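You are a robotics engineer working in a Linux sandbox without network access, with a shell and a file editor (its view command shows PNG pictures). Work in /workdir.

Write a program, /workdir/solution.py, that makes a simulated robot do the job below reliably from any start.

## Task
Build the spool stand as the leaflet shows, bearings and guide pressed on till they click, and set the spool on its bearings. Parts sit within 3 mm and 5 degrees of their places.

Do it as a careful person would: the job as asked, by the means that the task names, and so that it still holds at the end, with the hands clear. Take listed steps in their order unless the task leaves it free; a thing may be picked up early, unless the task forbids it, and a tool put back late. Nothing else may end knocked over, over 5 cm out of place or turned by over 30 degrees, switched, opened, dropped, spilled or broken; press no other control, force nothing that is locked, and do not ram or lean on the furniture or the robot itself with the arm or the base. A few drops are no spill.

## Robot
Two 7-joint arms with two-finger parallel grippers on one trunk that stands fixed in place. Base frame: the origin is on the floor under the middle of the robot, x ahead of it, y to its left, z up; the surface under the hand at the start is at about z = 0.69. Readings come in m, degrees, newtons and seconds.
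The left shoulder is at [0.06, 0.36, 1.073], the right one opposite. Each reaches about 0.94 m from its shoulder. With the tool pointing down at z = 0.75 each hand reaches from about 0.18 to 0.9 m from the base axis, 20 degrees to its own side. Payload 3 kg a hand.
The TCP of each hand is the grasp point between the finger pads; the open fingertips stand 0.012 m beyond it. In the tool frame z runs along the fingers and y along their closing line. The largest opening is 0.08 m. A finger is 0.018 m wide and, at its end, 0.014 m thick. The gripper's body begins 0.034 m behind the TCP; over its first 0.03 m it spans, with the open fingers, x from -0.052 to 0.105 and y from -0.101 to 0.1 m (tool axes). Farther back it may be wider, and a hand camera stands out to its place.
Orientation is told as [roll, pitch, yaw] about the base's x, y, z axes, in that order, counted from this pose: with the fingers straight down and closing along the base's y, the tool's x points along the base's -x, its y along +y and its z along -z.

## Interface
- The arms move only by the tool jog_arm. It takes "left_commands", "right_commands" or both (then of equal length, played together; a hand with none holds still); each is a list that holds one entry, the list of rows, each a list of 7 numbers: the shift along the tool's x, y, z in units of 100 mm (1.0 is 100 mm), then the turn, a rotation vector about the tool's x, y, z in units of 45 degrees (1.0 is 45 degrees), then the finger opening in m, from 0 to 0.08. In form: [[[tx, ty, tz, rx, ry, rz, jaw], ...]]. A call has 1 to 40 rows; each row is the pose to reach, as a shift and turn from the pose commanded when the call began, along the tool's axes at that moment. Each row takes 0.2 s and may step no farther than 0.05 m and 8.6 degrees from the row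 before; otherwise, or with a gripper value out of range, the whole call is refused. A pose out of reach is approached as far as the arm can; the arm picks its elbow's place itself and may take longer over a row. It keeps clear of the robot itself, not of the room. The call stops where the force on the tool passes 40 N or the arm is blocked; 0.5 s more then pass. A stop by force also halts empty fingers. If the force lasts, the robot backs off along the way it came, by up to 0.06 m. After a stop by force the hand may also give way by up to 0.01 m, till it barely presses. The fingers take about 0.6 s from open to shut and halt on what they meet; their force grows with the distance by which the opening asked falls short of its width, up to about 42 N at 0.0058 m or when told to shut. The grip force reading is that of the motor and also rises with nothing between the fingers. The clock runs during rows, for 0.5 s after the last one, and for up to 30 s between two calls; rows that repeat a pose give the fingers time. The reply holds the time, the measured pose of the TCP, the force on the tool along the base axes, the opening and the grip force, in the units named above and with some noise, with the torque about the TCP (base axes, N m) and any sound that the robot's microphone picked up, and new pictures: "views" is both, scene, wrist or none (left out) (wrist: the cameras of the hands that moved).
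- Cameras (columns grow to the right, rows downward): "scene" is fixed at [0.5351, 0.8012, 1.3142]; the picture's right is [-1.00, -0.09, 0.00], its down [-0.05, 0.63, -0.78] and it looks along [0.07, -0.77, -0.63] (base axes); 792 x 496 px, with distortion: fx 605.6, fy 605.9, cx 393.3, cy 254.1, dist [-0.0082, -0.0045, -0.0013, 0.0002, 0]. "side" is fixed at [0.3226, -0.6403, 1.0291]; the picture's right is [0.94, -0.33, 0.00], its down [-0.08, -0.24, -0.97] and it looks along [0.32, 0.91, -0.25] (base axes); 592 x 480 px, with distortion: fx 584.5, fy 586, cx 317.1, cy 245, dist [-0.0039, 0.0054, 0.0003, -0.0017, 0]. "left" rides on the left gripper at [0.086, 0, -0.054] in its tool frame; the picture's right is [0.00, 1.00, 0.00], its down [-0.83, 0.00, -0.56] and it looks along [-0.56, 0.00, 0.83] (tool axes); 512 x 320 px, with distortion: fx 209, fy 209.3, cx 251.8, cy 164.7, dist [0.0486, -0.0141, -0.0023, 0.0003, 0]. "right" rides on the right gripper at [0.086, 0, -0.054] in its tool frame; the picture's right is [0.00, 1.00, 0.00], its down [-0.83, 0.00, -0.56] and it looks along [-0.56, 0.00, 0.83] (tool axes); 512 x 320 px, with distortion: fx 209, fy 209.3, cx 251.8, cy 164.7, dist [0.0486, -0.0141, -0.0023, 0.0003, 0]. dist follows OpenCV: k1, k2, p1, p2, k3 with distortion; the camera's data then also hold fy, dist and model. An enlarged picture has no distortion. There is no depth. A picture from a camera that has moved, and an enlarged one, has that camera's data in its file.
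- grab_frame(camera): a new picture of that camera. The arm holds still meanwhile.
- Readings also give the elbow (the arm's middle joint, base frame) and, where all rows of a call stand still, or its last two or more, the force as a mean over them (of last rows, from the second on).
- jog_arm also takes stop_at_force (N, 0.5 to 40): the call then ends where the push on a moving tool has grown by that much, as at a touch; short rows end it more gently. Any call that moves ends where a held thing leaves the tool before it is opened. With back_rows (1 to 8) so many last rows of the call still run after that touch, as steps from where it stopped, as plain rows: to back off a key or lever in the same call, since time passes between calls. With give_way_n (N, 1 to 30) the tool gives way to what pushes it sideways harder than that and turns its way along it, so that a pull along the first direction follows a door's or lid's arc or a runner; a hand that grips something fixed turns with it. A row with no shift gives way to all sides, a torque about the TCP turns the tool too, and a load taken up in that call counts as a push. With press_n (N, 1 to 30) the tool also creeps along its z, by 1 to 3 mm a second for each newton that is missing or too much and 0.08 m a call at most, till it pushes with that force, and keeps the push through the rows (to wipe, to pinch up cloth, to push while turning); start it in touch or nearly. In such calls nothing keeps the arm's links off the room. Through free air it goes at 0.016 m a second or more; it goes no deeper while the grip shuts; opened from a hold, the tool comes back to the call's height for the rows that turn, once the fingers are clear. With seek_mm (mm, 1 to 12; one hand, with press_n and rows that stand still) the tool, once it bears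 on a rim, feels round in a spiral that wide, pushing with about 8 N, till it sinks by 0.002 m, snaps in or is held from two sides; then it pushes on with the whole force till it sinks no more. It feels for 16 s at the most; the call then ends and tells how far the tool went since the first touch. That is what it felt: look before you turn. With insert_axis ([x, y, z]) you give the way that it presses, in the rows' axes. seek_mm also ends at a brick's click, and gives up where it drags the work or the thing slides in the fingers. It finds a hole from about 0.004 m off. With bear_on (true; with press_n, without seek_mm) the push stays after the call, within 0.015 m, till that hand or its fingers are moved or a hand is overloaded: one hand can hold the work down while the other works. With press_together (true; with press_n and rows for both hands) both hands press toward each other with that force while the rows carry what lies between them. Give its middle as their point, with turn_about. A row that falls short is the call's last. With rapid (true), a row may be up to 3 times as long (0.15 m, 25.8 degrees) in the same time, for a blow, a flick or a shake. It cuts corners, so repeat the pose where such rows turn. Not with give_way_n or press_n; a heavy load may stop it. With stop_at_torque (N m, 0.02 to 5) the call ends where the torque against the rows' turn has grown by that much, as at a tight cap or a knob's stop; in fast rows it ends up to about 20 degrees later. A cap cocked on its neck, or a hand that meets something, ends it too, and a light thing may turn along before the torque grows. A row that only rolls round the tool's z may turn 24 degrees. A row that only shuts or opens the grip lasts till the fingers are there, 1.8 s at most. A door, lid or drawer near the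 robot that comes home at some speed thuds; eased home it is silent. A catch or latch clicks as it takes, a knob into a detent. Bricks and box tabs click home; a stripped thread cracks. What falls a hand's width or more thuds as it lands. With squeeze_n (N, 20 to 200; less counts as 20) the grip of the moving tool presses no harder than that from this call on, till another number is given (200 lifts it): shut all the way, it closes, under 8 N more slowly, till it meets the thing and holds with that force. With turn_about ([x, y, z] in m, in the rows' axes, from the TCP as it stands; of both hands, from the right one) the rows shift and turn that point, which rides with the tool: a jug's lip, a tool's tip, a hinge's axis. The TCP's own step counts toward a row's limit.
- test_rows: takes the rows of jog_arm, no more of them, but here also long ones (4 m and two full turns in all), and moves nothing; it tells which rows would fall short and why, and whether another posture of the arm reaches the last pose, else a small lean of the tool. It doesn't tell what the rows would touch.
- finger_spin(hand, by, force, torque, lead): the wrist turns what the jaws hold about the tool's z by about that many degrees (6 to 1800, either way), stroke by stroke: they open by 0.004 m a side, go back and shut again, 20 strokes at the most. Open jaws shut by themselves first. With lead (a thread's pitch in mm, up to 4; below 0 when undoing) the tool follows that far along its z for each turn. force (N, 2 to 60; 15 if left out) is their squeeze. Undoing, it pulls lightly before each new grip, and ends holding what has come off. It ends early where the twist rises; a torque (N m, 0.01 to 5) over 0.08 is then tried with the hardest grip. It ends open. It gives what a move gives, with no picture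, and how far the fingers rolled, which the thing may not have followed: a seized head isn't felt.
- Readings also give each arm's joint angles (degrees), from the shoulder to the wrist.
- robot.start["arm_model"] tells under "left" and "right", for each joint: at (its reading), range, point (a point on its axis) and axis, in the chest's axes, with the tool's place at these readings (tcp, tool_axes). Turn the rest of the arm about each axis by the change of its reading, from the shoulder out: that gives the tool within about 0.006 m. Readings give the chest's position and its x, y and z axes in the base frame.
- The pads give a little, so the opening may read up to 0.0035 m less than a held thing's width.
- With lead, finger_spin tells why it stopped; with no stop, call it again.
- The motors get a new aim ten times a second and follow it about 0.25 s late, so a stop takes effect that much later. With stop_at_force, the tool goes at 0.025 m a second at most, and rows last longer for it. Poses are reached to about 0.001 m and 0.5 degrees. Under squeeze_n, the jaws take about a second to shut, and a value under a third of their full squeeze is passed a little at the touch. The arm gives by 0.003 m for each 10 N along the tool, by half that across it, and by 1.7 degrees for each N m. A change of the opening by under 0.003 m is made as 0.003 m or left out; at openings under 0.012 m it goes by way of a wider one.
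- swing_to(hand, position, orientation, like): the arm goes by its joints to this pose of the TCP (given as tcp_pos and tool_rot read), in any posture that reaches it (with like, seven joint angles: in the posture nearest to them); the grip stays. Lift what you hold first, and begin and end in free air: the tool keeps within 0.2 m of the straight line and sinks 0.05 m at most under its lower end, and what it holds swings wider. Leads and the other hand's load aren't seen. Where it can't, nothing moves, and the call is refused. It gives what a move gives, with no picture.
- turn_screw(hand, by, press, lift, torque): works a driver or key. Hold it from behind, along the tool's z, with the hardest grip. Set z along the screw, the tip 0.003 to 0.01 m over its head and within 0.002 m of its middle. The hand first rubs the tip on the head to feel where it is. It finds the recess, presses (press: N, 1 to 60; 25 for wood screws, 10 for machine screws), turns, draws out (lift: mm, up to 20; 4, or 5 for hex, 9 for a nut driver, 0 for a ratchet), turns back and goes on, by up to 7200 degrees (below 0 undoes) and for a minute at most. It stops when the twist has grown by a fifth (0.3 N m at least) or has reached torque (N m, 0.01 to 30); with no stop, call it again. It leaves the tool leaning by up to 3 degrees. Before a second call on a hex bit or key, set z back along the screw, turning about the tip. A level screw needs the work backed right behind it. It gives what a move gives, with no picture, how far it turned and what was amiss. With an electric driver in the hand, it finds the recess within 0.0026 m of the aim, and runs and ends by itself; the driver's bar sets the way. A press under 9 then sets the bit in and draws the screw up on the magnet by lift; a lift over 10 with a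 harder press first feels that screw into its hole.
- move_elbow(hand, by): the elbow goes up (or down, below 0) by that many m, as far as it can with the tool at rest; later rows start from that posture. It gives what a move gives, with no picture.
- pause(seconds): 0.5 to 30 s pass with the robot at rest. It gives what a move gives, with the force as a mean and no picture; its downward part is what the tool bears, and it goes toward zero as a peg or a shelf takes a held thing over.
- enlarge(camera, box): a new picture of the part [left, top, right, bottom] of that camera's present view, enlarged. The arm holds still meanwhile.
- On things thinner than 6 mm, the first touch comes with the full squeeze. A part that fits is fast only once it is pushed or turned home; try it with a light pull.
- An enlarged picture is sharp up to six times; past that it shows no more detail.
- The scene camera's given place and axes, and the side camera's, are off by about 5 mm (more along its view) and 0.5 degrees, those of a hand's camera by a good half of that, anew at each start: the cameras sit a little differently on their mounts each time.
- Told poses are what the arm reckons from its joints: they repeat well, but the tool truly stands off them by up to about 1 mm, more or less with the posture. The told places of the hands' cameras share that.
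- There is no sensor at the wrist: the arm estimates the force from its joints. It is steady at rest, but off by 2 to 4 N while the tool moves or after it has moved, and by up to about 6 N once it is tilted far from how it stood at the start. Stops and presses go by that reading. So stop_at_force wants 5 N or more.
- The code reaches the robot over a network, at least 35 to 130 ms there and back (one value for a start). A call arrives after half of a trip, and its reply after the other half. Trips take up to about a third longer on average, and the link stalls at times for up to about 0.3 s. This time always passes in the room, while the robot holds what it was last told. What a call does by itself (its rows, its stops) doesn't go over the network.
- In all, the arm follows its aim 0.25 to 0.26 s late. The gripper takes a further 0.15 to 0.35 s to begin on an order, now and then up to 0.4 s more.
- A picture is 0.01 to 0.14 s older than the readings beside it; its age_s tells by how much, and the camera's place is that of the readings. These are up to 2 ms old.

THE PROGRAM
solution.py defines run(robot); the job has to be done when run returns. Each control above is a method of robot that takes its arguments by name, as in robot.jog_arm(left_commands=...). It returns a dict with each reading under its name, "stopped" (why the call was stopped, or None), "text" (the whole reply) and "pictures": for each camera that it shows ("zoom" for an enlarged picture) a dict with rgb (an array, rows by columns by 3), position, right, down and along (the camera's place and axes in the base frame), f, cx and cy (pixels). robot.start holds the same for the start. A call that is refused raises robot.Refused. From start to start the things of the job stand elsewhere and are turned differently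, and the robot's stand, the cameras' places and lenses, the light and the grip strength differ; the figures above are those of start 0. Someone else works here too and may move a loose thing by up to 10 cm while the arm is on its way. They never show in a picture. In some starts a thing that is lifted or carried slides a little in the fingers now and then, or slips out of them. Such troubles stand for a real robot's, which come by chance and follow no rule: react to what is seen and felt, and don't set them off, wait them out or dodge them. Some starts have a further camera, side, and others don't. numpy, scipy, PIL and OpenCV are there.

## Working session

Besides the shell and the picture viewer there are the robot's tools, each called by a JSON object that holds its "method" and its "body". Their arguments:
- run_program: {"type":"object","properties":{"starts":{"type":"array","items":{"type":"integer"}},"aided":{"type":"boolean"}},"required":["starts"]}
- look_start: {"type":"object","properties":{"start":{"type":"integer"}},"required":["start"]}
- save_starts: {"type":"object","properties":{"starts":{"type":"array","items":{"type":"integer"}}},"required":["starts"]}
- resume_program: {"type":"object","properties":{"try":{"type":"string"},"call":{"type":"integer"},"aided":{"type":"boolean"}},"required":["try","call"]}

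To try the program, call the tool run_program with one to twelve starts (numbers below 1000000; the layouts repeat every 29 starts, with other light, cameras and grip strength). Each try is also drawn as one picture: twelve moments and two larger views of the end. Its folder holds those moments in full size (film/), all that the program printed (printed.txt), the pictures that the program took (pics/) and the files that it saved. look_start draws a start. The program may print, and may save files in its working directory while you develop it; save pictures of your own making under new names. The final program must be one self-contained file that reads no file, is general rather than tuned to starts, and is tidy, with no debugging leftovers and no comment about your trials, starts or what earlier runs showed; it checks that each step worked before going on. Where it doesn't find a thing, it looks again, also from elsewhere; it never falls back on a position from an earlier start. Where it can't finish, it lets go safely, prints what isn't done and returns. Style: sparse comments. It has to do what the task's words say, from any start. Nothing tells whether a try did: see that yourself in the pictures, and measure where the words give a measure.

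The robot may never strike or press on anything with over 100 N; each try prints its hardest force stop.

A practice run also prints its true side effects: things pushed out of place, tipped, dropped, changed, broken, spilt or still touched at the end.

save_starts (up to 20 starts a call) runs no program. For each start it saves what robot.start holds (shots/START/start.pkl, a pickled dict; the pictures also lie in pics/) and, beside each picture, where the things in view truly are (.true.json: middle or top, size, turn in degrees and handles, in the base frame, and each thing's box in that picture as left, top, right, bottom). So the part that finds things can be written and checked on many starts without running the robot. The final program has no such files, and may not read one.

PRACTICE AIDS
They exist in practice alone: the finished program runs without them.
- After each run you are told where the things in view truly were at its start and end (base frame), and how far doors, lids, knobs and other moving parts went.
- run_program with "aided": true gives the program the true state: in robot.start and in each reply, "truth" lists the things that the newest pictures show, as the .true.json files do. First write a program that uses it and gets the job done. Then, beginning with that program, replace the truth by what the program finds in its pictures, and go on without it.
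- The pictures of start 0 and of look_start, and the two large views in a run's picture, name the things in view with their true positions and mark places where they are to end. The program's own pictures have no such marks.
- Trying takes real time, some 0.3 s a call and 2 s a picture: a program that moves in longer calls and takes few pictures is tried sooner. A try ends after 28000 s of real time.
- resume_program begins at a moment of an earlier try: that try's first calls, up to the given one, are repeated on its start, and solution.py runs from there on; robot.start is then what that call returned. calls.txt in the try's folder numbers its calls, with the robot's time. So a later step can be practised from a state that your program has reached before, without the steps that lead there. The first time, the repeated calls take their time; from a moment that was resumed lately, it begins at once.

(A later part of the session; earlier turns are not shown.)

```bash
cd /workdir; cat src/e_survey.py src/f_hands.py
```

```text
# ---------------------------------------------------------------- the overview

AREA = grid(0.32, 0.64, 0, step=0.004) + (0.72, 0.18, TABLE)
LEAFLET_LEAN = 27
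BOARD_HEIGHT, BEARING_HEIGHT, ON_PEG, CRADLED = 0.004, 0.007, 0.015, 0.076
PEG_LEVEL = TABLE + BOARD_HEIGHT + ON_PEG


def footprint(outline, gap):
    """Points inside a flat outline, and points round it at this gap."""
    points = grid(0.16, 0.16, 0, step=0.003)
    contour = (np.array(outline) / MM).astype(np.float32)
    depth = np.array([cv2.pointPolygonTest(contour, tuple(p[:2] / MM), True) for p in points]) * MM
    return tuple(p[np.linspace(0, len(p) - 1, 60).astype(int)]
                 for p in (points[(depth > 0.002) & (depth < 0.014)], points[abs(depth + gap) < 0.0015]))


def white_point(picture):
    uv = picture.project(grid(0.1, 0.25, 0, step=0.005) + (0.72, 0.25, TABLE))
    colours = picture.sample(uv)[picture.shows(uv)]
    colour = np.median(colours[colours.min(1) >= np.median(colours.min(1))], 0)
    return colour / colour.mean()


class Survey:
    """Finds the things roughly in one overview from each hand. What is found is hidden from later searches."""

    def __init__(self, pictures):
        self.pictures, self.light, self.grey, self.bare = pictures, [], [], []
        for picture in pictures:
            rgb, uv = picture.rgb, picture.project(AREA)
            light = rgb.mean(-1) / np.percentile(picture.sample(uv)[picture.shows(uv)].mean(-1), 70)
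            colour = np.ptp(rgb, axis=-1) / (rgb.max(-1) + 1)
            green = (rgb[..., 1] - rgb[..., ::2].max(-1)) / (rgb[..., 1] + 1)
            shade = 1 - light / (cv2.morphologyEx(light, cv2.MORPH_CLOSE, np.ones((35, 35))) + 0.01)
            self.light.append(light)
            self.grey.append(((shade - 0.12) / 0.15).clip(0, 1) * (colour < 0.4) * (light > 0.2))
            self.bare.append(((light > 0.55) & (shade < 0.15) & (colour < 0.16) & (green < 0.03)).astype(np.float32))
        patch = (self.look(self.bare, AREA) > 0.4).reshape(len(np.unique(AREA[:, 0])), -1).astype(np.uint8)
        _, labels, stats, _ = cv2.connectedComponentsWithStats(cv2.morphologyEx(patch, cv2.MORPH_OPEN, np.ones((3, 3))))
        self.top = ConvexHull(AREA[labels.ravel() == 1 + stats[1:, cv2.CC_STAT_AREA].argmax(), :2])
        self.area = AREA[inset(self.top, AREA) > -0.01]

    def colour(self, name):
        return [((tint(p.rgb, name) - 0.3) / 0.35).clip(0, 1) for p in self.pictures]

    def look(self, fields, points):
        total, count = 0.0, 0
        for picture, field in zip(self.pictures, fields):
            uv = picture.project(points)
            shown = picture.shows(uv)
            total, count = total + shown * picture.sample(uv, field), count + shown
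        return total / np.maximum(count, 1)

    def hide(self, thing):
        for picture in self.pictures:
            picture.hide(thing.cloud)
        return thing

    def search(self, fields, height, inside, outside, yaws, spacing=1, others=None):
        """The score and pose at which the fields cover most inside points, and (the others) fewest outside ones."""
        seeds = self.area + UP * height
        seeds = seeds[self.look(fields, seeds) > 0.4][::spacing]
        best = (0.0, None)
        for yaw in yaws if len(seeds) else ():
            score = self.look(fields, seeds[:, None] + put(turn("z", yaw), inside)).mean(1)
            hopeful = np.argsort(-score)[:100]
            score = score[hopeful] - self.look(others or fields, seeds[hopeful, None] + put(turn("z", yaw), outside)).mean(1)
            if score.max() > best[0]:
                best = (score.max(), flat(*seeds[hopeful[score.argmax()]], yaw))
        return best

    def sharpen(self, kind, *guesses):
        thing = Thing(kind, guesses[0])
        fits = [fit(p, SHAPES[kind], guess, (0.007, 0.007, 0, 0, 0, 4), 0.01) for p in self.pictures for guess in guesses]
        thing.at = max(fits, key=lambda f: f[1])[0]
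        return thing

    def spool(self, height):
        """An upright spool with its middle this high over the table."""
        def arc(radius, offsets, angles):
            return np.array([(radius * np.sin(a), y, radius * np.cos(a) - 0.064) for y in offsets for a in np.radians(angles)])

        inside = arc(0.064, (-0.012, 0, 0.012), range(-110, 21, 10))
        outside = np.concatenate([arc(0.07, (-0.027, 0.027), range(-100, 21, 15)), arc(0.076, (-0.012, 0, 0.012), (-130, -120, 35, 45))])
        score, at = self.search(self.colour("purple"), height + 0.064, inside, outside, range(-90, 90, 4))
        return [self.sharpen("spool", raised(at, -0.064))] if score > 0.4 else []

    def leaflet(self):
        """Found by the fine dark line along its foot."""
        lines = []
        for light in self.light:
            ridge = cv2.morphologyEx(np.log(cv2.blur(light, (3, 1)) + 0.03), cv2.MORPH_BLACKHAT, np.ones((7, 1)))
            lines.append((ridge / 0.05).clip(0, 1) * (light > 0.5))
        foot = grid(0, 0.21, 0, step=0.007)
        score, at = self.search(lines, 0, foot, foot - 0.012 * X, range(-25, 26), 3)
        return [self.hide(Thing("leaflet", at @ turn("y", LEAFLET_LEAN)))] if score > 0.3 else []

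    def base(self):
        score, at = self.search(self.colour("blue"), 0.009, *footprint(BASE_OUTLINE, 0.012), range(0, 180, 5), 3)
        if score < 0.3:
            return []
        at = raised(at, BASE_HEIGHT - 0.009)
        return [self.sharpen("base", at, at @ FLIP)]

    def patch(self, kind):
        """Where a part's colour shows, whatever its pose."""
        score, at = self.search(self.colour(SHAPES[kind].colour), 0.012, grid(0.012, 0.012, 0, step=0.004), UP[None], [0])
        return [self.hide(Thing(kind, at @ shift(*-CLOUDS[kind].mean(0)), askew=True))] if score > 0.2 else []

    def frames(self, count):
        found, marks = [], footprint(FRAME_OUTLINE - (0, 0.01), 0.009)
        for _ in range(count):
            score, at = self.search(self.colour("orange"), PLATE / 2, *marks, range(0, 360, 6))
            found += [self.hide(self.sharpen("frame", at @ shift(0, -0.01, 0)))] if score > 0.4 else self.patch("frame")
        return found

    def board(self):
        marks = footprint(box(-0.128, 0.128, -0.02, 0.02), 0.008)
        score, at = self.search(self.grey, BOARD_HEIGHT, *marks, range(-180, 0, 2), 2, [1 - bare for bare in self.bare])
        return [Thing("board", at)] if score > 0.3 else []

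    def guide(self, yaw):
        post = np.array([(0, 0, z) for z in np.arange(-0.045, 0.008, 0.003)])
        score, at = self.search(self.colour("teal"), EYE, post, np.array([(0, 0, 0.03), (0, 0, -0.08)]), [yaw])
        return [Thing("guide", at @ shift(0, 0, BOARD_HEIGHT - EYE))] if score > 0.6 else self.patch("guide")


def any_pose(picture, kind):
    """The pose of a part that may have fallen anyhow, and the share of its edges that agree."""
    shape, random = SHAPES[kind], np.random.default_rng(0)
    coloured = cv2.blur(tint(picture.rgb, shape.colour), (3, 3)) > 0.5
    mask = cv2.morphologyEx((coloured & (picture.hidden == 0)).astype(np.uint8), cv2.MORPH_OPEN, np.ones((5, 5)))
    if mask.sum() < 200:
        return None, 0.0
    far = 0.012 * picture.f / (picture.camera[2, 3] - TABLE)
    mask = cv2.morphologyEx(mask, cv2.MORPH_CLOSE, cv2.getStructuringElement(cv2.MORPH_ELLIPSE, (int(far) * 3 // 2 | 1,) * 2))
    rim = max(cv2.findContours(mask, cv2.RETR_EXTERNAL, cv2.CHAIN_APPROX_NONE)[0], key=cv2.contourArea)
    mask = cv2.fillPoly(0 * mask, [rim], 1)
    rim = rim[np.linspace(0, len(rim) - 1, 60).astype(int), 0].astype(np.float32)
    off = cv2.distanceTransform(1 - (mask | picture.hidden), cv2.DIST_L2, 3)
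    points = shape.points(np.eye(4))
    middle = points.mean(0)
    points = (points - middle)[np.linspace(0, len(points) - 1, 110).astype(int)]
    centre = np.argwhere(mask).mean(0)[::-1]

    def costs(turns, places):
        world = np.einsum("nij,pj->npi", turns.as_matrix(), points) + places[:, None]
        uv = picture.project(world).astype(np.float32)
        missed = np.sqrt(sum((uv[:, :, None, k] - rim[:, k]) ** 2 for k in range(2)).min(1))
        aloft = (abs(world[..., 2].min(1) - TABLE - 0.008) - 0.01).clip(0)
        return (picture.sample(uv, off).clip(0, far).mean(1) + missed.clip(0, far).mean(1)) / far + 20 * aloft

    def settle(turns, freedom):
        heights = TABLE + 0.008 * freedom[2] - (turns.as_matrix()[:, 2] @ points.T).min(1)
        places = picture.on_level(centre, heights[:, None])
        best = np.argsort(costs(turns, places))[:20]
        for spread in np.geomspace(1, 0.15, 12):
            again = np.repeat(best, 25)
            noise = random.normal(size=(len(again), 6)) * freedom * spread * (np.arange(len(again)) % 25 > 0)[:, None]
            turns, places = Rotation.from_rotvec(noise[:, 3:] * 0.15) * turns[again], places[again] + noise[:, :3] * 0.005
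            cost = costs(turns, places).reshape(-1, 25)
            best = (np.arange(len(cost)) * 25 + cost.argmin(1))[np.argsort(cost.min(1))]
        return [pose(turns[k].as_matrix(), places[k]) @ shift(*-middle) for k in best[:6]]

    square = [Rotation.from_euler("z", yaw, degrees=True) * Rotation.create_group("O") for yaw in range(0, 90, 9)]
    guesses = []
    for turns, freedom in ((Rotation.concatenate(square), (1, 1, 0, 0, 0, 1)), (Rotation.random(3000, random), (1,) * 6)):
        for axis in range(3):
            guesses += settle(turns[abs(turns.as_matrix()[:, 2]).argmax(1) == axis], np.array(freedom))
    fits = [fit(picture, shape, guess, (0.006, 0.006, 0.006, 8, 8, 8), 0.004) for guess in guesses]
    return max(fits, key=lambda f: f[1] - costs(Rotation.from_matrix([f[0][:3, :3]]), put(f[0], [middle]))[0])


# ---------------------------------------------------------------- looking, reaching, picking, pressing

AGREEMENT = {"base": 0.35, "frame": 0.45, "bearing": 0.55, "guide": 0.3, "spool": 0.3}


def round_grasps(middle, depth):
    """Grasps from all round on an upright cylinder, whose middle comes this far beyond the TCP."""
    return [hold(middle, yaw, lean) @ shift(0.0075 * np.sin(np.radians(lean)), 0, -depth)
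            for lean in (0, 7, 14, 22, 30, 37) for yaw in range(0, 360, 15)]


def tools_for(thing, grasps, jaw):
    """Tool poses for grasps on a thing; where its pose is unsure, nearly level ones are levelled and kept off the table."""
    tools, tips = [thing.level @ grasp for grasp in grasps], grid(0.01, 0, 0, step=0.01) + (0, jaw / 2 + 0.015, 0.012)
    for k, tool in enumerate(tools if thing.askew and thing.kind != "frame" else ()):
        slope = np.degrees(np.arcsin(tool[2, 1].clip(-1, 1)))
        if abs(slope) < 8:
            tool = shift(*tool[:3, 3]) @ turn(np.cross(UP, tool[:3, 1]), slope) @ pose(tool[:3, :3])
            tools[k] = raised(tool, np.clip(TABLE - put(tool, tips)[:, 2].min(), 0, 0.004))
    return tools


def fit_bearing(picture, guess, spans, slack):
    """Like fit, after a search within these spans. The metal may look brighter or darker than the even seal."""
    offsets = grid(*spans, step=0.6 * MM)
    score = contrast(picture, BEARING, guess, offsets)
    if score.max() < 0.4:
        return guess, 0.0
    at, plain = guess @ shift(*offsets[score > score.max() - 0.04].mean(0)), copy.copy(picture)
    light, plain.hidden, fits = cv2.GaussianBlur(picture.rgb.mean(-1), None, 0.7), 0 * picture.hidden, []
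    seal = np.median(picture.sample(picture.project(put(at, circle(0.0076, 24) @ [X, Y])), light))
    for full in (200, 70, 25):
        plain.rgb = np.dstack([20 + 600 * (abs(light - seal) / full).clip(0, 1)] * 3)
        fits.append(fit(plain, BEARING, at, slack, 0.0015))
    return max(fits, key=lambda f: f[1])


def any_bearing(picture, near, reach):
    """Like fit_bearing, for one that may lie tilted or at another height."""
    view, offsets = unit(near - picture.camera[:3, 3]), grid(reach, reach, 0, step=0.8 * MM)
    guesses = [twist(np.r_[near + view * deeper, np.radians(tilt)]) for deeper in (-0.012, -0.005, 0.002, 0.009)
               for tilt in grid(30, 30, 0, step=10) if np.linalg.norm(tilt) < 35]
    guesses.sort(key=lambda at: -contrast(picture, BEARING, at, offsets).max())
    fits = [fit_bearing(picture, at, (reach, reach, 0), (0.003, 0.003, 0.003, 8, 8, 0)) for at in guesses[:6]]
    return max(fits, key=lambda f: f[1] - 0.002 * tilt_of(f[0]))


class Missing(Trouble):
    """A close look did not show a thing where it was expected."""


class NoRoom(Trouble):
    """A hand cannot get at a place."""


class Hands:
    def __init__(self, robot):
        readings = dict(robot.start)
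        self.arms = self.left, self.right = Arm(robot, "left", readings), Arm(robot, "right", readings)
        self.room, self.mishaps = Room(), (Trouble, robot.Refused, ValueError)

    def costs(self, arm, poses, jaw, skip=(), least=0.003):
        """Low for tool poses that are good to come down on: clear, well within reach and upright."""
        poses = np.array(poses)
        gaps = self.room.clearance(arm, [drawn_off(p, h) for h in (0, 0.025, 0.05) for p in poses], jaw, skip)
        gaps = gaps.reshape(3, -1).min(0)
        q, _, room = arm.solve(poses)
        cost = (180 - tilt_of(poses) + 0.02 * abs(q[:, 6] - arm.read("joint angles")[6])
                + 1.2 * (18 - room).clip(0) + 3000 * (0.013 - gaps).clip(0))
        return np.where(gaps < least, np.inf, cost)

    def best(self, arm, poses, jaw, skip=()):
        costs = self.costs(arm, poses, jaw, skip)
        if np.isinf(costs.min()):
            raise NoRoom(f"the {arm.name} hand has no room there")
        return int(costs.argmin())

    def detours(self, arm, track):
        """Bent versions of a track; first those that carry the load over bare table, well within its edges."""
        along = np.linspace(0, np.pi, len(track))
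        aside = np.cross(UP, unit((track[-1] - track[0])[:3, 3] * (1, 1, 0)))
        ways = np.array([track[:, :3, 3] + np.outer(a * np.sin(along) + b * np.sin(2 * along), aside)
                         for a, b in grid(0.2, 0.08, step=0.04)])
        room = 0.03 + np.ptp(CLOUDS[arm.load.kind], axis=0).max() / 2
        risk = ((room - self.room.distance(ways, self.room.things)).clip(0) + 3 * (room + 0.03 - inset(self.room.top, ways)).clip(0)
                + 3 * (np.linalg.norm((ways - arm.shoulder)[..., :2], axis=-1) - 0.76).clip(0))
        lengths = np.linalg.norm(np.diff(ways, axis=1), axis=-1)
        order = np.argsort((lengths * (1 + 60 * (risk[:, 1:] + risk[:, :-1]))).sum(1))
        return [np.array([pose(p[:3, :3], place) for p, place in zip(track, way)]) for way in ways[order[:2]]]

    def over_things(self, arm, track, jaw):
        """The track at heights that clear everything, or None. A load is kept low."""
        track, ends = track.copy(), track[[0, -1], 2, 3]
        heights, count = track[:, 2, 3], np.arange(len(track))
        if arm.load:
            heights[:] = TABLE + 0.02 - (track[:, 2, :3] @ arm.load.cloud.T).min(1)
        else:
            heights[:] = heights.clip(np.clip(ends[1], TABLE + 0.044, 0.9))
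        heights[[0, -1]] = heights[[0, -1]].clip(ends)
        while heights.max() < 1.14:
            heights[:] = (heights - 0.018 * abs(count - count[:, None])).max(1)
            low = self.room.clearance(arm, track, jaw, passing=True) < (0.011 if arm.load else 0.017)
            if not low.any():
                return track
            heights[low] += 0.012

    def travel(self, arm, target, jaw=None):
        straight, jaw = arm.track(target), arm.jaw if arm.load or jaw is None else jaw
        tracks = self.detours(arm, straight) + [straight] if arm.load else [straight]
        for track in (self.over_things(arm, track, max(arm.width, jaw)) for track in tracks):
            if track is not None:
                if jaw != arm.jaw:
                    arm.feel(track[0], step=0.03)
                    arm.jaw = jaw
                return arm.move(*track, target)
        raise NoRoom(f"the {arm.name} arm finds no clear way")

    def photo(self, arm, points=None, margin=0):
        picture = arm.photo(points, margin)
        for holder in self.arms:
            if holder.load:
                picture.hide(put(holder.pose, holder.load.cloud))
        return picture

    def see(self, arm, thing, reach=0.012):
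        """Corrects the pose of a resting thing from a close picture, and returns the picture."""
        shape, guess, least = SHAPES[thing.kind], thing.level, AGREEMENT[thing.kind]
        picture = self.photo(arm, shape.points(guess), reach + 0.004)
        hidden, askew = picture.hidden.copy(), thing.askew
        for part in thing.parts:
            picture.hide(put(guess, part.cloud))
        if thing.kind == "bearing":
            at, share = fit_bearing(picture, guess, (reach, reach, 0), (0.002, 0.002, 0, 0, 0, 0))
            if share < 0.75:
                tilted, more = any_bearing(picture, guess[:3, 3], reach)
                if more > share + 0.1:
                    at, share, askew = tilted, more, True
        elif askew:
            others = [shift(*offset) @ guess for offset in grid(2 * reach, 2 * reach, reach, step=reach)]
            at, share = fit_near(picture, shape, guess, (0.003, 0.003, 0.003, 3, 3, 3), reach / 2, others)
        else:
            at, share = fit_level(picture, shape, guess, reach)
        if share < least:
            raise Missing(f"the {thing.kind} is not where it was")
        thing.at, thing.askew, picture.hidden = at, askew, hidden
        return picture

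    def examine(self, thing):
        """Finds a frame's or the guide's pose afresh from above, however it lies. Returns the picture."""
        arm, middle = self.left, thing.cloud.mean(0)
        tools = [hold((*middle[:2], TABLE), yaw, lean) @ shift(0, 0, -0.17) for lean in (0, 20, 40) for yaw in range(0, 360, 30)]
        self.travel(arm, tools[self.best(arm, tools, OPEN)], OPEN)
        picture = self.photo(arm, grid(0.085, 0.085, 0, step=0.085) + middle)
        for other in self.room.things:
            for part in other.parts:
                picture.hide(put(other.at, part.cloud))
            if other.kind in (thing.kind, "leaflet") and other is not thing:
                picture.hide(other.cloud)
        at, share = any_pose(picture, thing.kind)
        if share < AGREEMENT[thing.kind]:
            raise Missing(f"the {thing.kind} is not to be made out")
        thing.at, thing.height = at, at[2, 3]
        return picture

    def see_load(self, arm, eye=None):
        """Corrects the pose of what the hand holds, by its own camera or another arm's. The pads keep it square."""
        load, shape = arm.load, SHAPES[arm.load.kind]
        picture = (eye or arm).photo(shape.points(arm.pose @ load.at), 0.012)
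        hand = arm.pose if eye else picture.hand
        if load.kind == "bearing":
            square = turn("z", bearing_of(load.at[1, :3]))
            at, share = fit_bearing(picture, hand @ load.at @ square, (0.0006, 0.006, 0.006), (MM, 0.003, 0.003, 4, 0, 0))
            at = at @ inv(square)
        else:
            across, (span, turns) = abs(load.at[1, :3]), (0.024, [0]) if load.kind == "spool" else (0.016, [-15, 0, 15])
            slid = [hand @ shift(*by) @ turn("y", a) @ load.at for by in grid(span, 0, span, step=0.008) for a in turns]
            slack = np.r_[0.003 - 0.002 * across, 1 + 2.5 * across]
            at, share = fit_near(picture, shape, hand @ load.at, slack, 0.007, slid)
        if share < AGREEMENT[load.kind]:
            raise Trouble(f"the {load.kind} does not sit as it should in the {arm.name} hand")
        load.at = inv(hand) @ at

    def lower(self, arm, target, force=10, step=0.004):
        """Goes down until it touches. Returns how far above the target the hand ends."""
        arm.feel(target, step=step, stop_at_force=force)
        return arm.pose[2, 3] - target[2, 3]

    def pick(self, arm, thing, grasps, jaw, widths):
        """Takes a thing by the best of these grasps (in the thing's axes) and lifts it."""
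        for _ in range(2):
            k = self.best(arm, tools_for(thing, grasps, jaw), jaw, [thing])
            tool = tools_for(thing, grasps, jaw)[k]
            hover = thing.cloud[:, 2].max() + 0.03 - tool[2, 3]
            self.travel(arm, drawn_off(tool, hover), jaw)
            self.see(arm, thing)
            tool = tools_for(thing, grasps, jaw)[k]
            if np.isfinite(self.costs(arm, [tool], jaw, [thing])):
                break
        else:
            raise NoRoom(f"the {arm.name} hand has no room at the {thing.kind}")
        arm.move(drawn_off(tool, hover - 0.008))
        if self.lower(arm, tool) > 0.0025:
            raise Trouble(f"the fingers touched something on their way to the {thing.kind}")
        arm.take(thing.kind, tool @ inv(grasps[k]), *widths)
        self.room.things.remove(thing)
        arm.feel(raised(arm.aim, 0.025), step=0.006)

    def hand_over(self, giver, taker, grasp, jaw, widths, release):
        kind, at = giver.load.kind, giver.pose @ giver.load.at
        ready = at @ grasp @ shift(0, 0, -0.09)
        if apart(taker.aim, ready)[0] > 0.05:
            self.travel(taker, ready, jaw)
        taker.jaw = jaw
        taker.move(ready, at @ grasp @ shift(0, 0, -0.04))
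        taker.feel(at @ grasp, step=0.005, stop_at_force=10)
        taker.take(kind, at, *widths)
        giver.grip(release)
        giver.move(giver.aim @ shift(0, 0, -0.09), step=0.02)

    def let_go(self, arm, jaw, rise=0.03):
        arm.grip(jaw)
        arm.feel(drawn_off(arm.aim, rise), step=0.01)

    def set_down(self, arm, places, skip=()):
        """Puts the load at the best of these poses."""
        jaw, tools = min(arm.width + 0.016, OPEN), [at @ inv(arm.load.at) for at in places]
        k = self.best(arm, [raised(tool, 0.008) for tool in tools], jaw, skip)
        self.travel(arm, raised(tools[k], 0.02))
        self.lower(arm, raised(tools[k], -0.012), 6, 0.0015)
        self.room.things.append(Thing(arm.load.kind, places[k], tilt_of(places[k]) > 1))
        self.let_go(arm, jaw)

    def push_down(self, tool, force):
        """Pushes the left hand down to a pose with this force. Returns how far above it the hand stays."""
        beyond = 0.004 + force * 0.0006
        return self.lower(self.left, raised(tool, -beyond), force, MM) - beyond

    def press(self, top, yaws, jaw, force, thing):
        """Presses on a point of a thing with the fingertips."""
        arm, tools = self.left, [hold(top + UP * 0.012, yaw) for yaw in yaws]
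        tool = tools[self.best(arm, tools, jaw, [thing])]
        self.travel(arm, raised(tool, 0.03), jaw)
        arm.move(raised(tool, 0.011), step=0.005)
        left_over = self.push_down(tool, force)
        arm.feel(raised(tool, 0.03), step=0.01)
        return left_over
```

```bash
cd /workdir; cat src/g_push.py; sed -n 1,330p src/h_job.py
```

```text
# ---------------------------------------------------------------- towing the base, which is too wide to grip

HOOK_POINTS = (-0.069, -0.026, -0.017, -0.008, 0, 0.008, 0.017, 0.026, 0.045)


def hooks(x, side):
    """Tool poses, in the base's axes, that dip a corner of one open finger into a slot; the most upright first."""
    tools, tips = [], np.array([(a, b, 0.012) for a in (-0.009, 0.009) for b in (-OPEN / 2 - 0.014, OPEN / 2 + 0.014)])
    for along, across, yaw in itertools.product((10, -10, 25, -25, 40, -40), (27, 40), (0, 90, 180, 270)):
        if along * x > -0.1:
            tool = turn("y", along) @ turn("x", -side * across) @ hold((0, 0, 0), yaw)
            corner = min(put(tool, tips), key=lambda p: p[2])
            tools.append(shift(*(x, side * (SLOT_Y + MM), 0) - corner) @ tool)
    return tools


def plan_tow(room, arm, goals):
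    """The straight tow, in line with its middle, that takes the base nearest to a goal: hook and shift."""
    base, goals, tows = room.one("base"), cKDTree(goals[:, :2]), []
    outline, others = base.cloud[::3, :2], cKDTree(np.concatenate([t.cloud[:, :2] for t in room.things if t is not base]))
    least = min(0.012, others.query(outline)[0].min() - MM)
    for x, side in itertools.product(HOOK_POINTS, (-1, 1)):
        ray = np.outer(np.arange(36) * 0.01, base.level[:3, :3] @ unit((x, side * SLOT_Y, 0)))
        free = (others.query(ray[:, None, :2] + outline)[0].min(1) > least) & (inset(room.top, base.place + ray) > 0.07)
        ray = ray[np.logical_and.accumulate(free)]
        left_over = goals.query((base.place + ray)[:, :2])[0].clip(0.007)
        if len(ray) < 2 or left_over.argmin() < 2:
            continue
        ray = ray[:left_over.argmin() + 1]
        tools = hooks(x, side)
        entry = room.clearance(arm, [raised(base.level @ t, h) for t in tools for h in (0, 0.04)], OPEN, [base])
        for tool in [t for t, gap in zip(tools, entry.reshape(-1, 2).min(1)) if gap > 0.006][:8]:
            gaps = room.clearance(arm, [shift(*end) @ base.level @ tool for end in ray], OPEN, [base])
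            end = np.logical_and.accumulate(gaps > 0.005).sum() - 1
            tilt = np.arccos(-tool[2, 2])
            tows.append((left_over[end] + 0.02 * tilt + 0.1 * abs(x) + 0.0002 * end, end, (tool, ray[end])))
    tows = [tow for tow in tows if tow[1] > 1]
    if not tows:
        raise Trouble("there is no way to tow the base within reach")
    return min(tows, key=lambda tow: tow[0])[2]


# ---------------------------------------------------------------- finding the things and getting them ready

REST = {"left": hold((0.45, 0.5, 1.0), 0), "right": hold((0.42, -0.48, 1.02), 0)}
OVERVIEW = {"left": np.array([0.52, 0.24, 1.06]), "right": np.array([0.52, -0.12, 1.06])}
OTHER_VIEWS = ((0, 0, 0), (0, 0.08, 0), (0.04, -0.06, -0.02), (-0.03, 0.16, 0.02))
SPOTS = grid(0.25, 0.5, 0, step=0.01) + (0.65, 0.3, TABLE)


def frame_grasps(s):
    """The three holds that stand a lying frame up: by its waist's edges, by one end, and by its faces from above."""
    return (facing(-s * X, -UP, (0, 0.010, 0.0095)), facing(-s * Y, -s * X, (s * 0.05, 0.004, 0)),
            facing(-s * X, -Y, (-s * 0.016, 0.0205, 0)))


def edge_grasps(x, y, yaws=(0, 180), leans=(0, 20, -20, 40)):
    """Grasps across a frame's plate, which may slope a little between the fingers."""
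    return [shift(x, y, 0) @ turn("x", slope) @ hold((0, 0, 0), yaw, lean) @ shift(0, 0, -0.0095 - abs(slope) * 0.00012)
            for slope in (0, 17, -17) for yaw in yaws for lean in leans]


def rescue_grasps(kind):
    """Sets of grasps for a part that lies anyhow, each with its opening and a cost."""
    if kind == "guide":
        def sets(lean, offset):
            grasp = shift(offset, 0, EYE) @ hold((0, 0, 0), 180, -lean)
            return [[turn("z", a) @ grasp @ flip for a in (b, b + 180) for flip in (np.eye(4), FLIP)] for b in (0, 90)]
        return [(grasps, 0.036, cost) for lean, offset, cost in ((48, 0.0095, 0), (90, 0.0075, 70), (0, 0, 70))
                for grasps in sets(lean, offset)]
    faces = [flat(x, y, 0, yaw) @ facing(X, -Y, (0, 0.003, 0)) @ flip for x, y in ((0, 0.01), (-0.048, 0.012), (0.048, 0.012))
             for yaw in range(0, 360, 30) for flip in (np.eye(4), FLIP)]
    waist, lobes = edge_grasps(0, 0.01), edge_grasps(-PIN_X, 0.025) + edge_grasps(PIN_X, 0.025)
    pins = [g for pin in PINS for g in round_grasps(pin + UP * 0.0095, 0.0085)]
    return [(waist + [OVER @ g for g in waist], 0.036, 0), (lobes + [OVER @ g for g in lobes], 0.066, 10), (pins, 0.036, 5),
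            (faces, 0.04, 10)]


def bearing_gaps(picture, at):
    """For each pin of a frame at this pose, how far its bearing stands off its seat; None where there is none."""
    seats = [at @ shift(*pin + UP * BEARING_TOP) for pin in PINS]
    fits = [fit_bearing(picture, seat @ shift(0, 0, 0.003), (0.001, 0.001, 0.005), (0.0003, 0.0003, 0.002, 0, 0, 0)) for seat in seats]
    return [(inv(seat) @ at)[2, 3] if share > AGREEMENT["bearing"] else None for seat, (at, share) in zip(seats, fits)]


class Bench(Hands):
    def __init__(self, robot):
        super().__init__(robot)
        self.built, self.fitted, self.troubled, self.views = {}, False, False, itertools.cycle(OTHER_VIEWS)

    @property
    def base(self):
        return self.room.one("base")

    @property
    def seat(self):
        return self.base.level @ shift(SLOT_X, 0, SPOOL_HEIGHT)

    def calibrate(self):
        for arm in self.arms:
            self.travel(arm, hold(OVERVIEW[arm.name] + (0.04, 0, -0.02), 0, 15))
            arm.calibrate()

    def overview(self):
        offset, pictures = next(self.views), []
        for arm in self.arms:
            self.travel(arm, hold(OVERVIEW[arm.name] + offset, 0), OPEN)
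        for arm in self.arms:
            pictures.append(self.photo(arm))
            white = white_point(pictures[-1])
            pictures[-1].rgb, arm.white = (pictures[-1].rgb / white).astype(np.float32), arm.white * white
        return Survey(pictures)

    def look_round(self, closely=False):
        """Finds all things afresh; closely, also such as have fallen."""
        room, survey = self.room, self.overview()
        away = [part.kind for part in (*self.built.values(), self.left.load) if part]
        if room.top is None or survey.top.volume > room.top.volume:
            room.top = survey.top
        spools, loaded = [], False
        if "spool" not in away and "guide" in self.built:
            spools = survey.spool(BASE_HEIGHT + SPOOL_HEIGHT)
            loaded = any(apart(spool.at, self.seat)[0] < 0.04 for spool in spools)
        if "spool" not in away and not loaded:
            spools = survey.spool(CRADLED)
        cradles = room.all("cradle") or [Thing("cradle", raised(spool.level, -CRADLED)) for spool in spools]
        for spool in spools:
            spool.askew = "guide" in self.built
        things = [survey.hide(thing) for thing in spools + cradles] + (survey.leaflet() or room.all("leaflet"))
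        bases = room.all("base") if loaded else survey.base() or room.all("base")
        for base in bases:
            base.parts = self.built.values()
            if not loaded:
                self.orient(base)
            for part in base.parts:
                survey.hide(Thing(part.kind, base.at @ part.at))
        things += bases + survey.frames(2 - away.count("frame"))
        boards = survey.board() or room.all("board")
        if "guide" not in away:
            things += survey.guide(bearing_of(boards[0].at[:3, 0]) if boards else -90)
        for board in boards:
            pegs = [board.at @ shift(x, 0, ON_PEG) for x in PEGS]
            things += [Thing("bearing", at) for at in pegs if room.distance(at[:3, 3], things) > 0.02] + [board]
        room.things = things
        for guide in room.all("guide"):
            try:
                self.see(min(self.arms, key=lambda arm: apart(arm.aim, guide.at)[0]), guide)
                guide.askew |= room.distance(guide.place, boards) > 0.015
            except Missing:
                guide.askew = True
        self.travel(self.right, REST["right"])
        for thing in sorted(room.all("frame", "guide"), key=lambda thing: thing.askew):
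            if not self.left.load and (thing.askew or closely and thing.kind == "frame"):
                self.make_out(thing)
        if closely and room.all("frame"):
            self.find_bearings()

    def orient(self, base):
        """Tells the base's two ends apart; once parts hide its holes, by how it stood before."""
        picture = self.photo(self.right if self.left.load else self.left, BASE.points(base.at), 0.015)
        ends = [base.level, base.level @ FLIP]
        if self.built:
            ends = [min(ends, key=lambda at: apart(at, self.base.at)[1])]
        fits = [fit(picture, BASE, at, (0.005, 0.005, 0, 0, 0, 3), 0.008) for at in ends]
        base.at = max(fits, key=lambda f: f[1])[0]

    def find_bearings(self):
        """Adds the bearings that lie about, from steep, enlarged pictures of the whole table."""
        room, arm, offset = self.room, self.left, next(self.views) * np.array([1, 0.4, 0])
        for y, x in itertools.product((0.76, 0.52, 0.28, 0.04, -0.2), (0.54, 0.68, 0.82)):
            spots = grid(0.075, 0.125, 0, step=MM) + (x, y, TABLE + 0.012)
            spots = spots[inset(room.top, spots) > 0]
            if len(spots) < 100:
                continue
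            way = (x, y, 1.0) + offset - arm.shoulder
            way[:2] *= min(1, 0.66 / np.linalg.norm(way[:2]))
            self.travel(arm, hold(arm.shoulder + way, 0), OPEN)
            picture = self.photo(arm, spots[::50], 0.012)
            for thing in room.all("leaflet"):
                picture.hide(thing.cloud)
            for part in self.built.values():
                picture.hide(put(self.base.at, part.cloud))
            for frame, pin in itertools.product(room.all("frame"), PINS):
                picture.hide(put(frame.at, drum(0.007, 0.011, 0.019) + pin))
            spots = spots[picture.shows(picture.project(spots), 10)]
            score = contrast(picture, BEARING, np.eye(4), spots) if len(spots) else np.zeros(1)
            while score.max() > 0.5:
                spot = spots[score.argmax()]
                score[np.linalg.norm(spots - spot, axis=1) < 0.012] = 0
                self.add_bearing(picture, picture.project(spot))

    def add_bearing(self, picture, pixel):
        room = self.room
        for kinds, height in ((["base"], BASE_HEIGHT), (["frame"], PLATE), (["board"], BOARD_HEIGHT), ([], 0)):
            place = picture.on_level(pixel, TABLE + height + BEARING_HEIGHT)
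            if room.distance(place, room.all(*kinds)) < 0.006:
                break
        near = {bearing: np.linalg.norm((bearing.place - place)[:2]) for bearing in room.all("bearing")}
        if min(near.values(), default=1) > 0.012:
            room.things = [thing for thing in room.things if near.get(thing, 1) > 0.021] + [Thing("bearing", shift(*place))]

    def make_out(self, thing):
        """Examines a part, and tells whether it is askew. A frame that hides its bearings lies on them."""
        picture = self.examine(thing)
        if thing.kind == "guide":
            thing.askew = tilt_of(thing.at) > 6
            if self.room.distance(thing.place, self.room.all("base", "board", "frame")) > 0.015:
                thing.height = TABLE
            return
        if put(inv(thing.at), picture.camera[:3, 3])[2] < 0:
            thing.at = thing.at @ OVER
        thing.height = TABLE + PLATE / 2
        thing.askew = tilt_of(thing.at) > 4 or thing.place[2] > thing.height + 0.004
        if thing.askew and self.fitted and bearing_gaps(picture, thing.at) == [None, None]:
            thing.at = thing.at @ OVER

    def shortfall(self, spots, edge, reach, *keep_off):
        """By how much spots lack the room from the table's edge, the nearness and the distances from things."""
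        lacks = [edge - inset(self.room.top, spots), np.linalg.norm((spots - self.left.shoulder)[:, :2], axis=1) - reach]
        lacks += [far - self.room.distance(spots, things) for far, things in keep_off]
        return np.linalg.norm(np.clip(lacks, 0, None), axis=0)

    def workplaces(self):
        spots = SPOTS[SPOTS[:, 1] < 0.33]
        lack = self.shortfall(spots, 0.11, 0.68, (0.19, self.room.all("spool", "leaflet", "guide")), (0.14, self.room.all("board")))
        return spots[lack < lack.min() + 0.003]

    def base_way(self):
        """Where the base will be on its way to the nearest place to work on it."""
        base, goals = self.base, self.workplaces()
        way = min((goals - base.place) * (1, 1, 0), key=np.linalg.norm) * (not self.built)
        return [Thing("base", shift(*way * t) @ base.at) for t in np.linspace(0, 1, 6)]

    def put_spool_away(self, arm):
        """Stands the spool on the nearest free spot; the right hand takes it back to the cradle."""
        if arm is self.right:
            cradle = self.room.one("cradle")
            places = [cradle.at @ flat(0, 0, CRADLED, yaw) @ turn("y", roll) for yaw in (0, 180) for roll in range(0, 360, 10)]
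            return self.set_down(arm, places, [cradle])
        now = arm.pose @ arm.load.at
        lack = self.shortfall(SPOTS, 0.09, 0.68, (0.09, self.room.things))
        spot = SPOTS[(lack + 0.01 * np.linalg.norm(SPOTS - now[:3, 3], axis=1)).argmin()]
        level = facing(unit(np.cross(now[:3, 1] * (1, 1, 0), UP)), UP, spot + UP * 0.07)
        self.set_down(arm, [level @ turn("y", roll) for roll in range(0, 360, 10)])

    def put_away(self, arm):
        """Sets what the hand holds on a free spot, as near its proper way up as it can."""
        load = arm.load
        if load.kind == "spool":
            return self.put_spool_away(arm)
        room = 0.07 if load.kind == "bearing" else 0.13
        lack = self.shortfall(SPOTS, 0.095, 0.68, (1.45 * room, self.base_way()), (room, self.room.things))
        lack += 3 * (np.linalg.norm((SPOTS - arm.shoulder)[:, :2], axis=1) - 0.87).clip(0)
        spot = SPOTS[(lack + 0.01 * np.linalg.norm(SPOTS - self.base.place, axis=1)).argmin()]
        slopes = [turn(axis, angle * sign) for angle in (35, 50) for axis in "xy" for sign in (1, -1)]
        for stance in [np.eye(4), *(slopes if load.kind == "frame" else ()), pose((arm.pose @ load.at)[:3, :3])]:
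            cloud = put(stance, CLOUDS[load.kind])
            places = [flat(*spot, yaw) @ shift(*-cloud.mean(0)[:2], -cloud[:, 2].min()) @ stance for yaw in range(0, 360, 15)]
            if load.kind == "frame" and tilt_of(stance) < 1:
                places = [at for at in places if arm.solve([at @ frame_grasps(s)[0] for s in (-1, 1)])[2].min() > 22] or places
            with contextlib.suppress(NoRoom):
                return self.set_down(arm, places)
        self.set_down(arm, [raised(at, 0.02) for at in places])

    def nudge(self, thing):
        """Pushes a thing that no grasp reaches toward the open."""
        arm, cloud, others = self.left, thing.cloud, [other for other in self.room.things if other is not thing]
        middle = np.r_[cloud.mean(0)[:2], max(TABLE, cloud[:, 2].min() - MM) + 0.015]

        def lack(way):
            return sum((self.shortfall(cloud + way * far, 0.06, 0.72, (0.12, others)) ** 4).mean() for far in (0.015, 0.03, 0.05))

        for way in sorted(map(heading, range(0, 360, 15)), key=lack):
            back = ((cloud - middle) @ way)[abs((cloud - middle) @ np.cross(UP, way)) < 0.015].min()
            tools = [hold(middle + way * (back - 0.02), yaw) for yaw in range(0, 360, 30)]
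            costs = self.costs(arm, tools, 0, least=MM)
            costs += sum(self.costs(arm, [shift(*way * far) @ tool for tool in tools], 0, [thing]) for far in (0.03, 0.06))
            if np.isfinite(costs.min()):
                self.travel(arm, raised(tools[costs.argmin()], 0.04), 0)
                self.lower(arm, tools[costs.argmin()], 6)
                arm.feel(shift(*way * 0.06) @ arm.aim, step=0.005, stop_at_force=10)
                arm.feel(raised(arm.aim, 0.04), step=0.01)
                thing.at = shift(*way * 0.05) @ thing.at
                return
        raise NoRoom(f"there is no getting at the {thing.kind}")

    def move_aside(self, thing):
        """Picks up a frame or the guide by any grasp and puts it on a free spot."""
        arm, sets = self.left, rescue_grasps(thing.kind)
        grasps, jaw, _ = min(sets, key=lambda s: self.costs(arm, tools_for(thing, *s[:2]), s[1], [thing]).min() + s[2])
        try:
            self.pick(arm, thing, grasps, jaw, (0.004, jaw - 0.008))
        except NoRoom:
            self.nudge(thing)
            self.make_out(thing)
            return thing
        self.put_away(arm)
        moved = self.room.things[-1]
        if thing.askew or moved.askew:
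            self.make_out(moved)
        return moved

    def waist_grasps(self, frame, s):
        if tilt_of(frame.level) < 90:
            return [frame_grasps(s)[0]]
        return [OVER @ g for g in edge_grasps(0, 0.01, [90 + 90 * s], [0])]

    def clear_frames(self):
        """Moves the frames aside that are in the base's way or hard to get at."""
        for frame in sorted(self.room.all("frame"), key=lambda frame: (-frame.place[2] * frame.askew, -frame.place[1])):
            for _ in range(2):
                cost = max(self.costs(self.left, [frame.level @ g for g in self.waist_grasps(frame, s)], 0.036, [frame]).min()
                           for s in (-1, 1))
                propped = frame.askew and tilt_of(frame.at) < 150
                if propped or cost > 12 or self.room.distance(frame.cloud, self.base_way()).min() < 0.06:
                    frame = self.move_aside(frame)
                if not propped:
                    break

    def place_base(self):
        arm = self.left
        for _ in range(6):
            base, goals = self.base, self.workplaces()
            if self.built or np.linalg.norm((goals - base.place)[:, :2], axis=1).min() < 0.025:
                return
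            hook, way = plan_tow(self.room, arm, goals)
            self.travel(arm, raised(base.level @ hook, 0.025), OPEN)
            self.see(arm, base)
            arm.move(raised(base.level @ hook, 0.004), step=0.008)
            if self.lower(arm, raised(base.level @ hook, -0.007), 6, MM) > 0.006:
                raise Trouble("the finger missed the base's slot")
            arm.feel(shift(*way) @ arm.aim, step=0.005, stop_at_force=18)
            arm.feel(raised(arm.aim, 0.03), step=0.01)
            self.look_round(self.fitted)
        raise Trouble("the base does not come within reach")

    def back_off(self, arm):
        if arm.load:
            arm.feel(raised(arm.aim, 0.02), step=0.005)
        elif arm.aim[2, 3] < 0.95:
            arm.grip(min(OPEN, arm.width + 0.012))
            arm.feel(arm.aim @ shift(0, 0, -0.06), step=0.015)
        arm.lift_elbow()

    def recover(self, keep_load):
        self.troubled = True
        for arm in self.arms:
            self.back_off(arm)
        if self.right.load:
            if self.right.load.kind == "frame":
                return
            self.travel(self.left, REST["left"])
            self.put_away(self.right)
        self.travel(self.right, REST["right"])
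        if self.left.load and not keep_load:
            self.put_away(self.left)
        self.look_round(closely=not self.left.load)


# ---------------------------------------------------------------- the job

FRAME_FOOT = facing(X, Y, (0, 0, 0))
FRAME_MEETING, SPOOL_MEETING = hold((0.70, 0.24, 0.84), 260, -45), flat(0.66, 0.08, 0.9, 90)
INTO_SLOT = ((-2.5, 1, 1.4, 12, 5), (-2.5, 1, 2.4, 6, 5), (-2.5, 1, 3.4, 0, 5), (-2.5, -2, 3.8, 0, 5), (-2.5, 0.5, 4, 0, 5),
             (2.4, 0.5, 4, 0, 4), (2.4, 0.5, 5, 0, 0))
INTO_SOCKET = ((1.6, 1.6, 1.4, 12, 12), (1.6, 1.6, 2.4, 6, 6), (1.6, 1.6, 3.4, 0, 4), (1.6, 1.6, 4.9, 0, 0))
TRIES = 14


def leaning(corner, roll, pitch):
```

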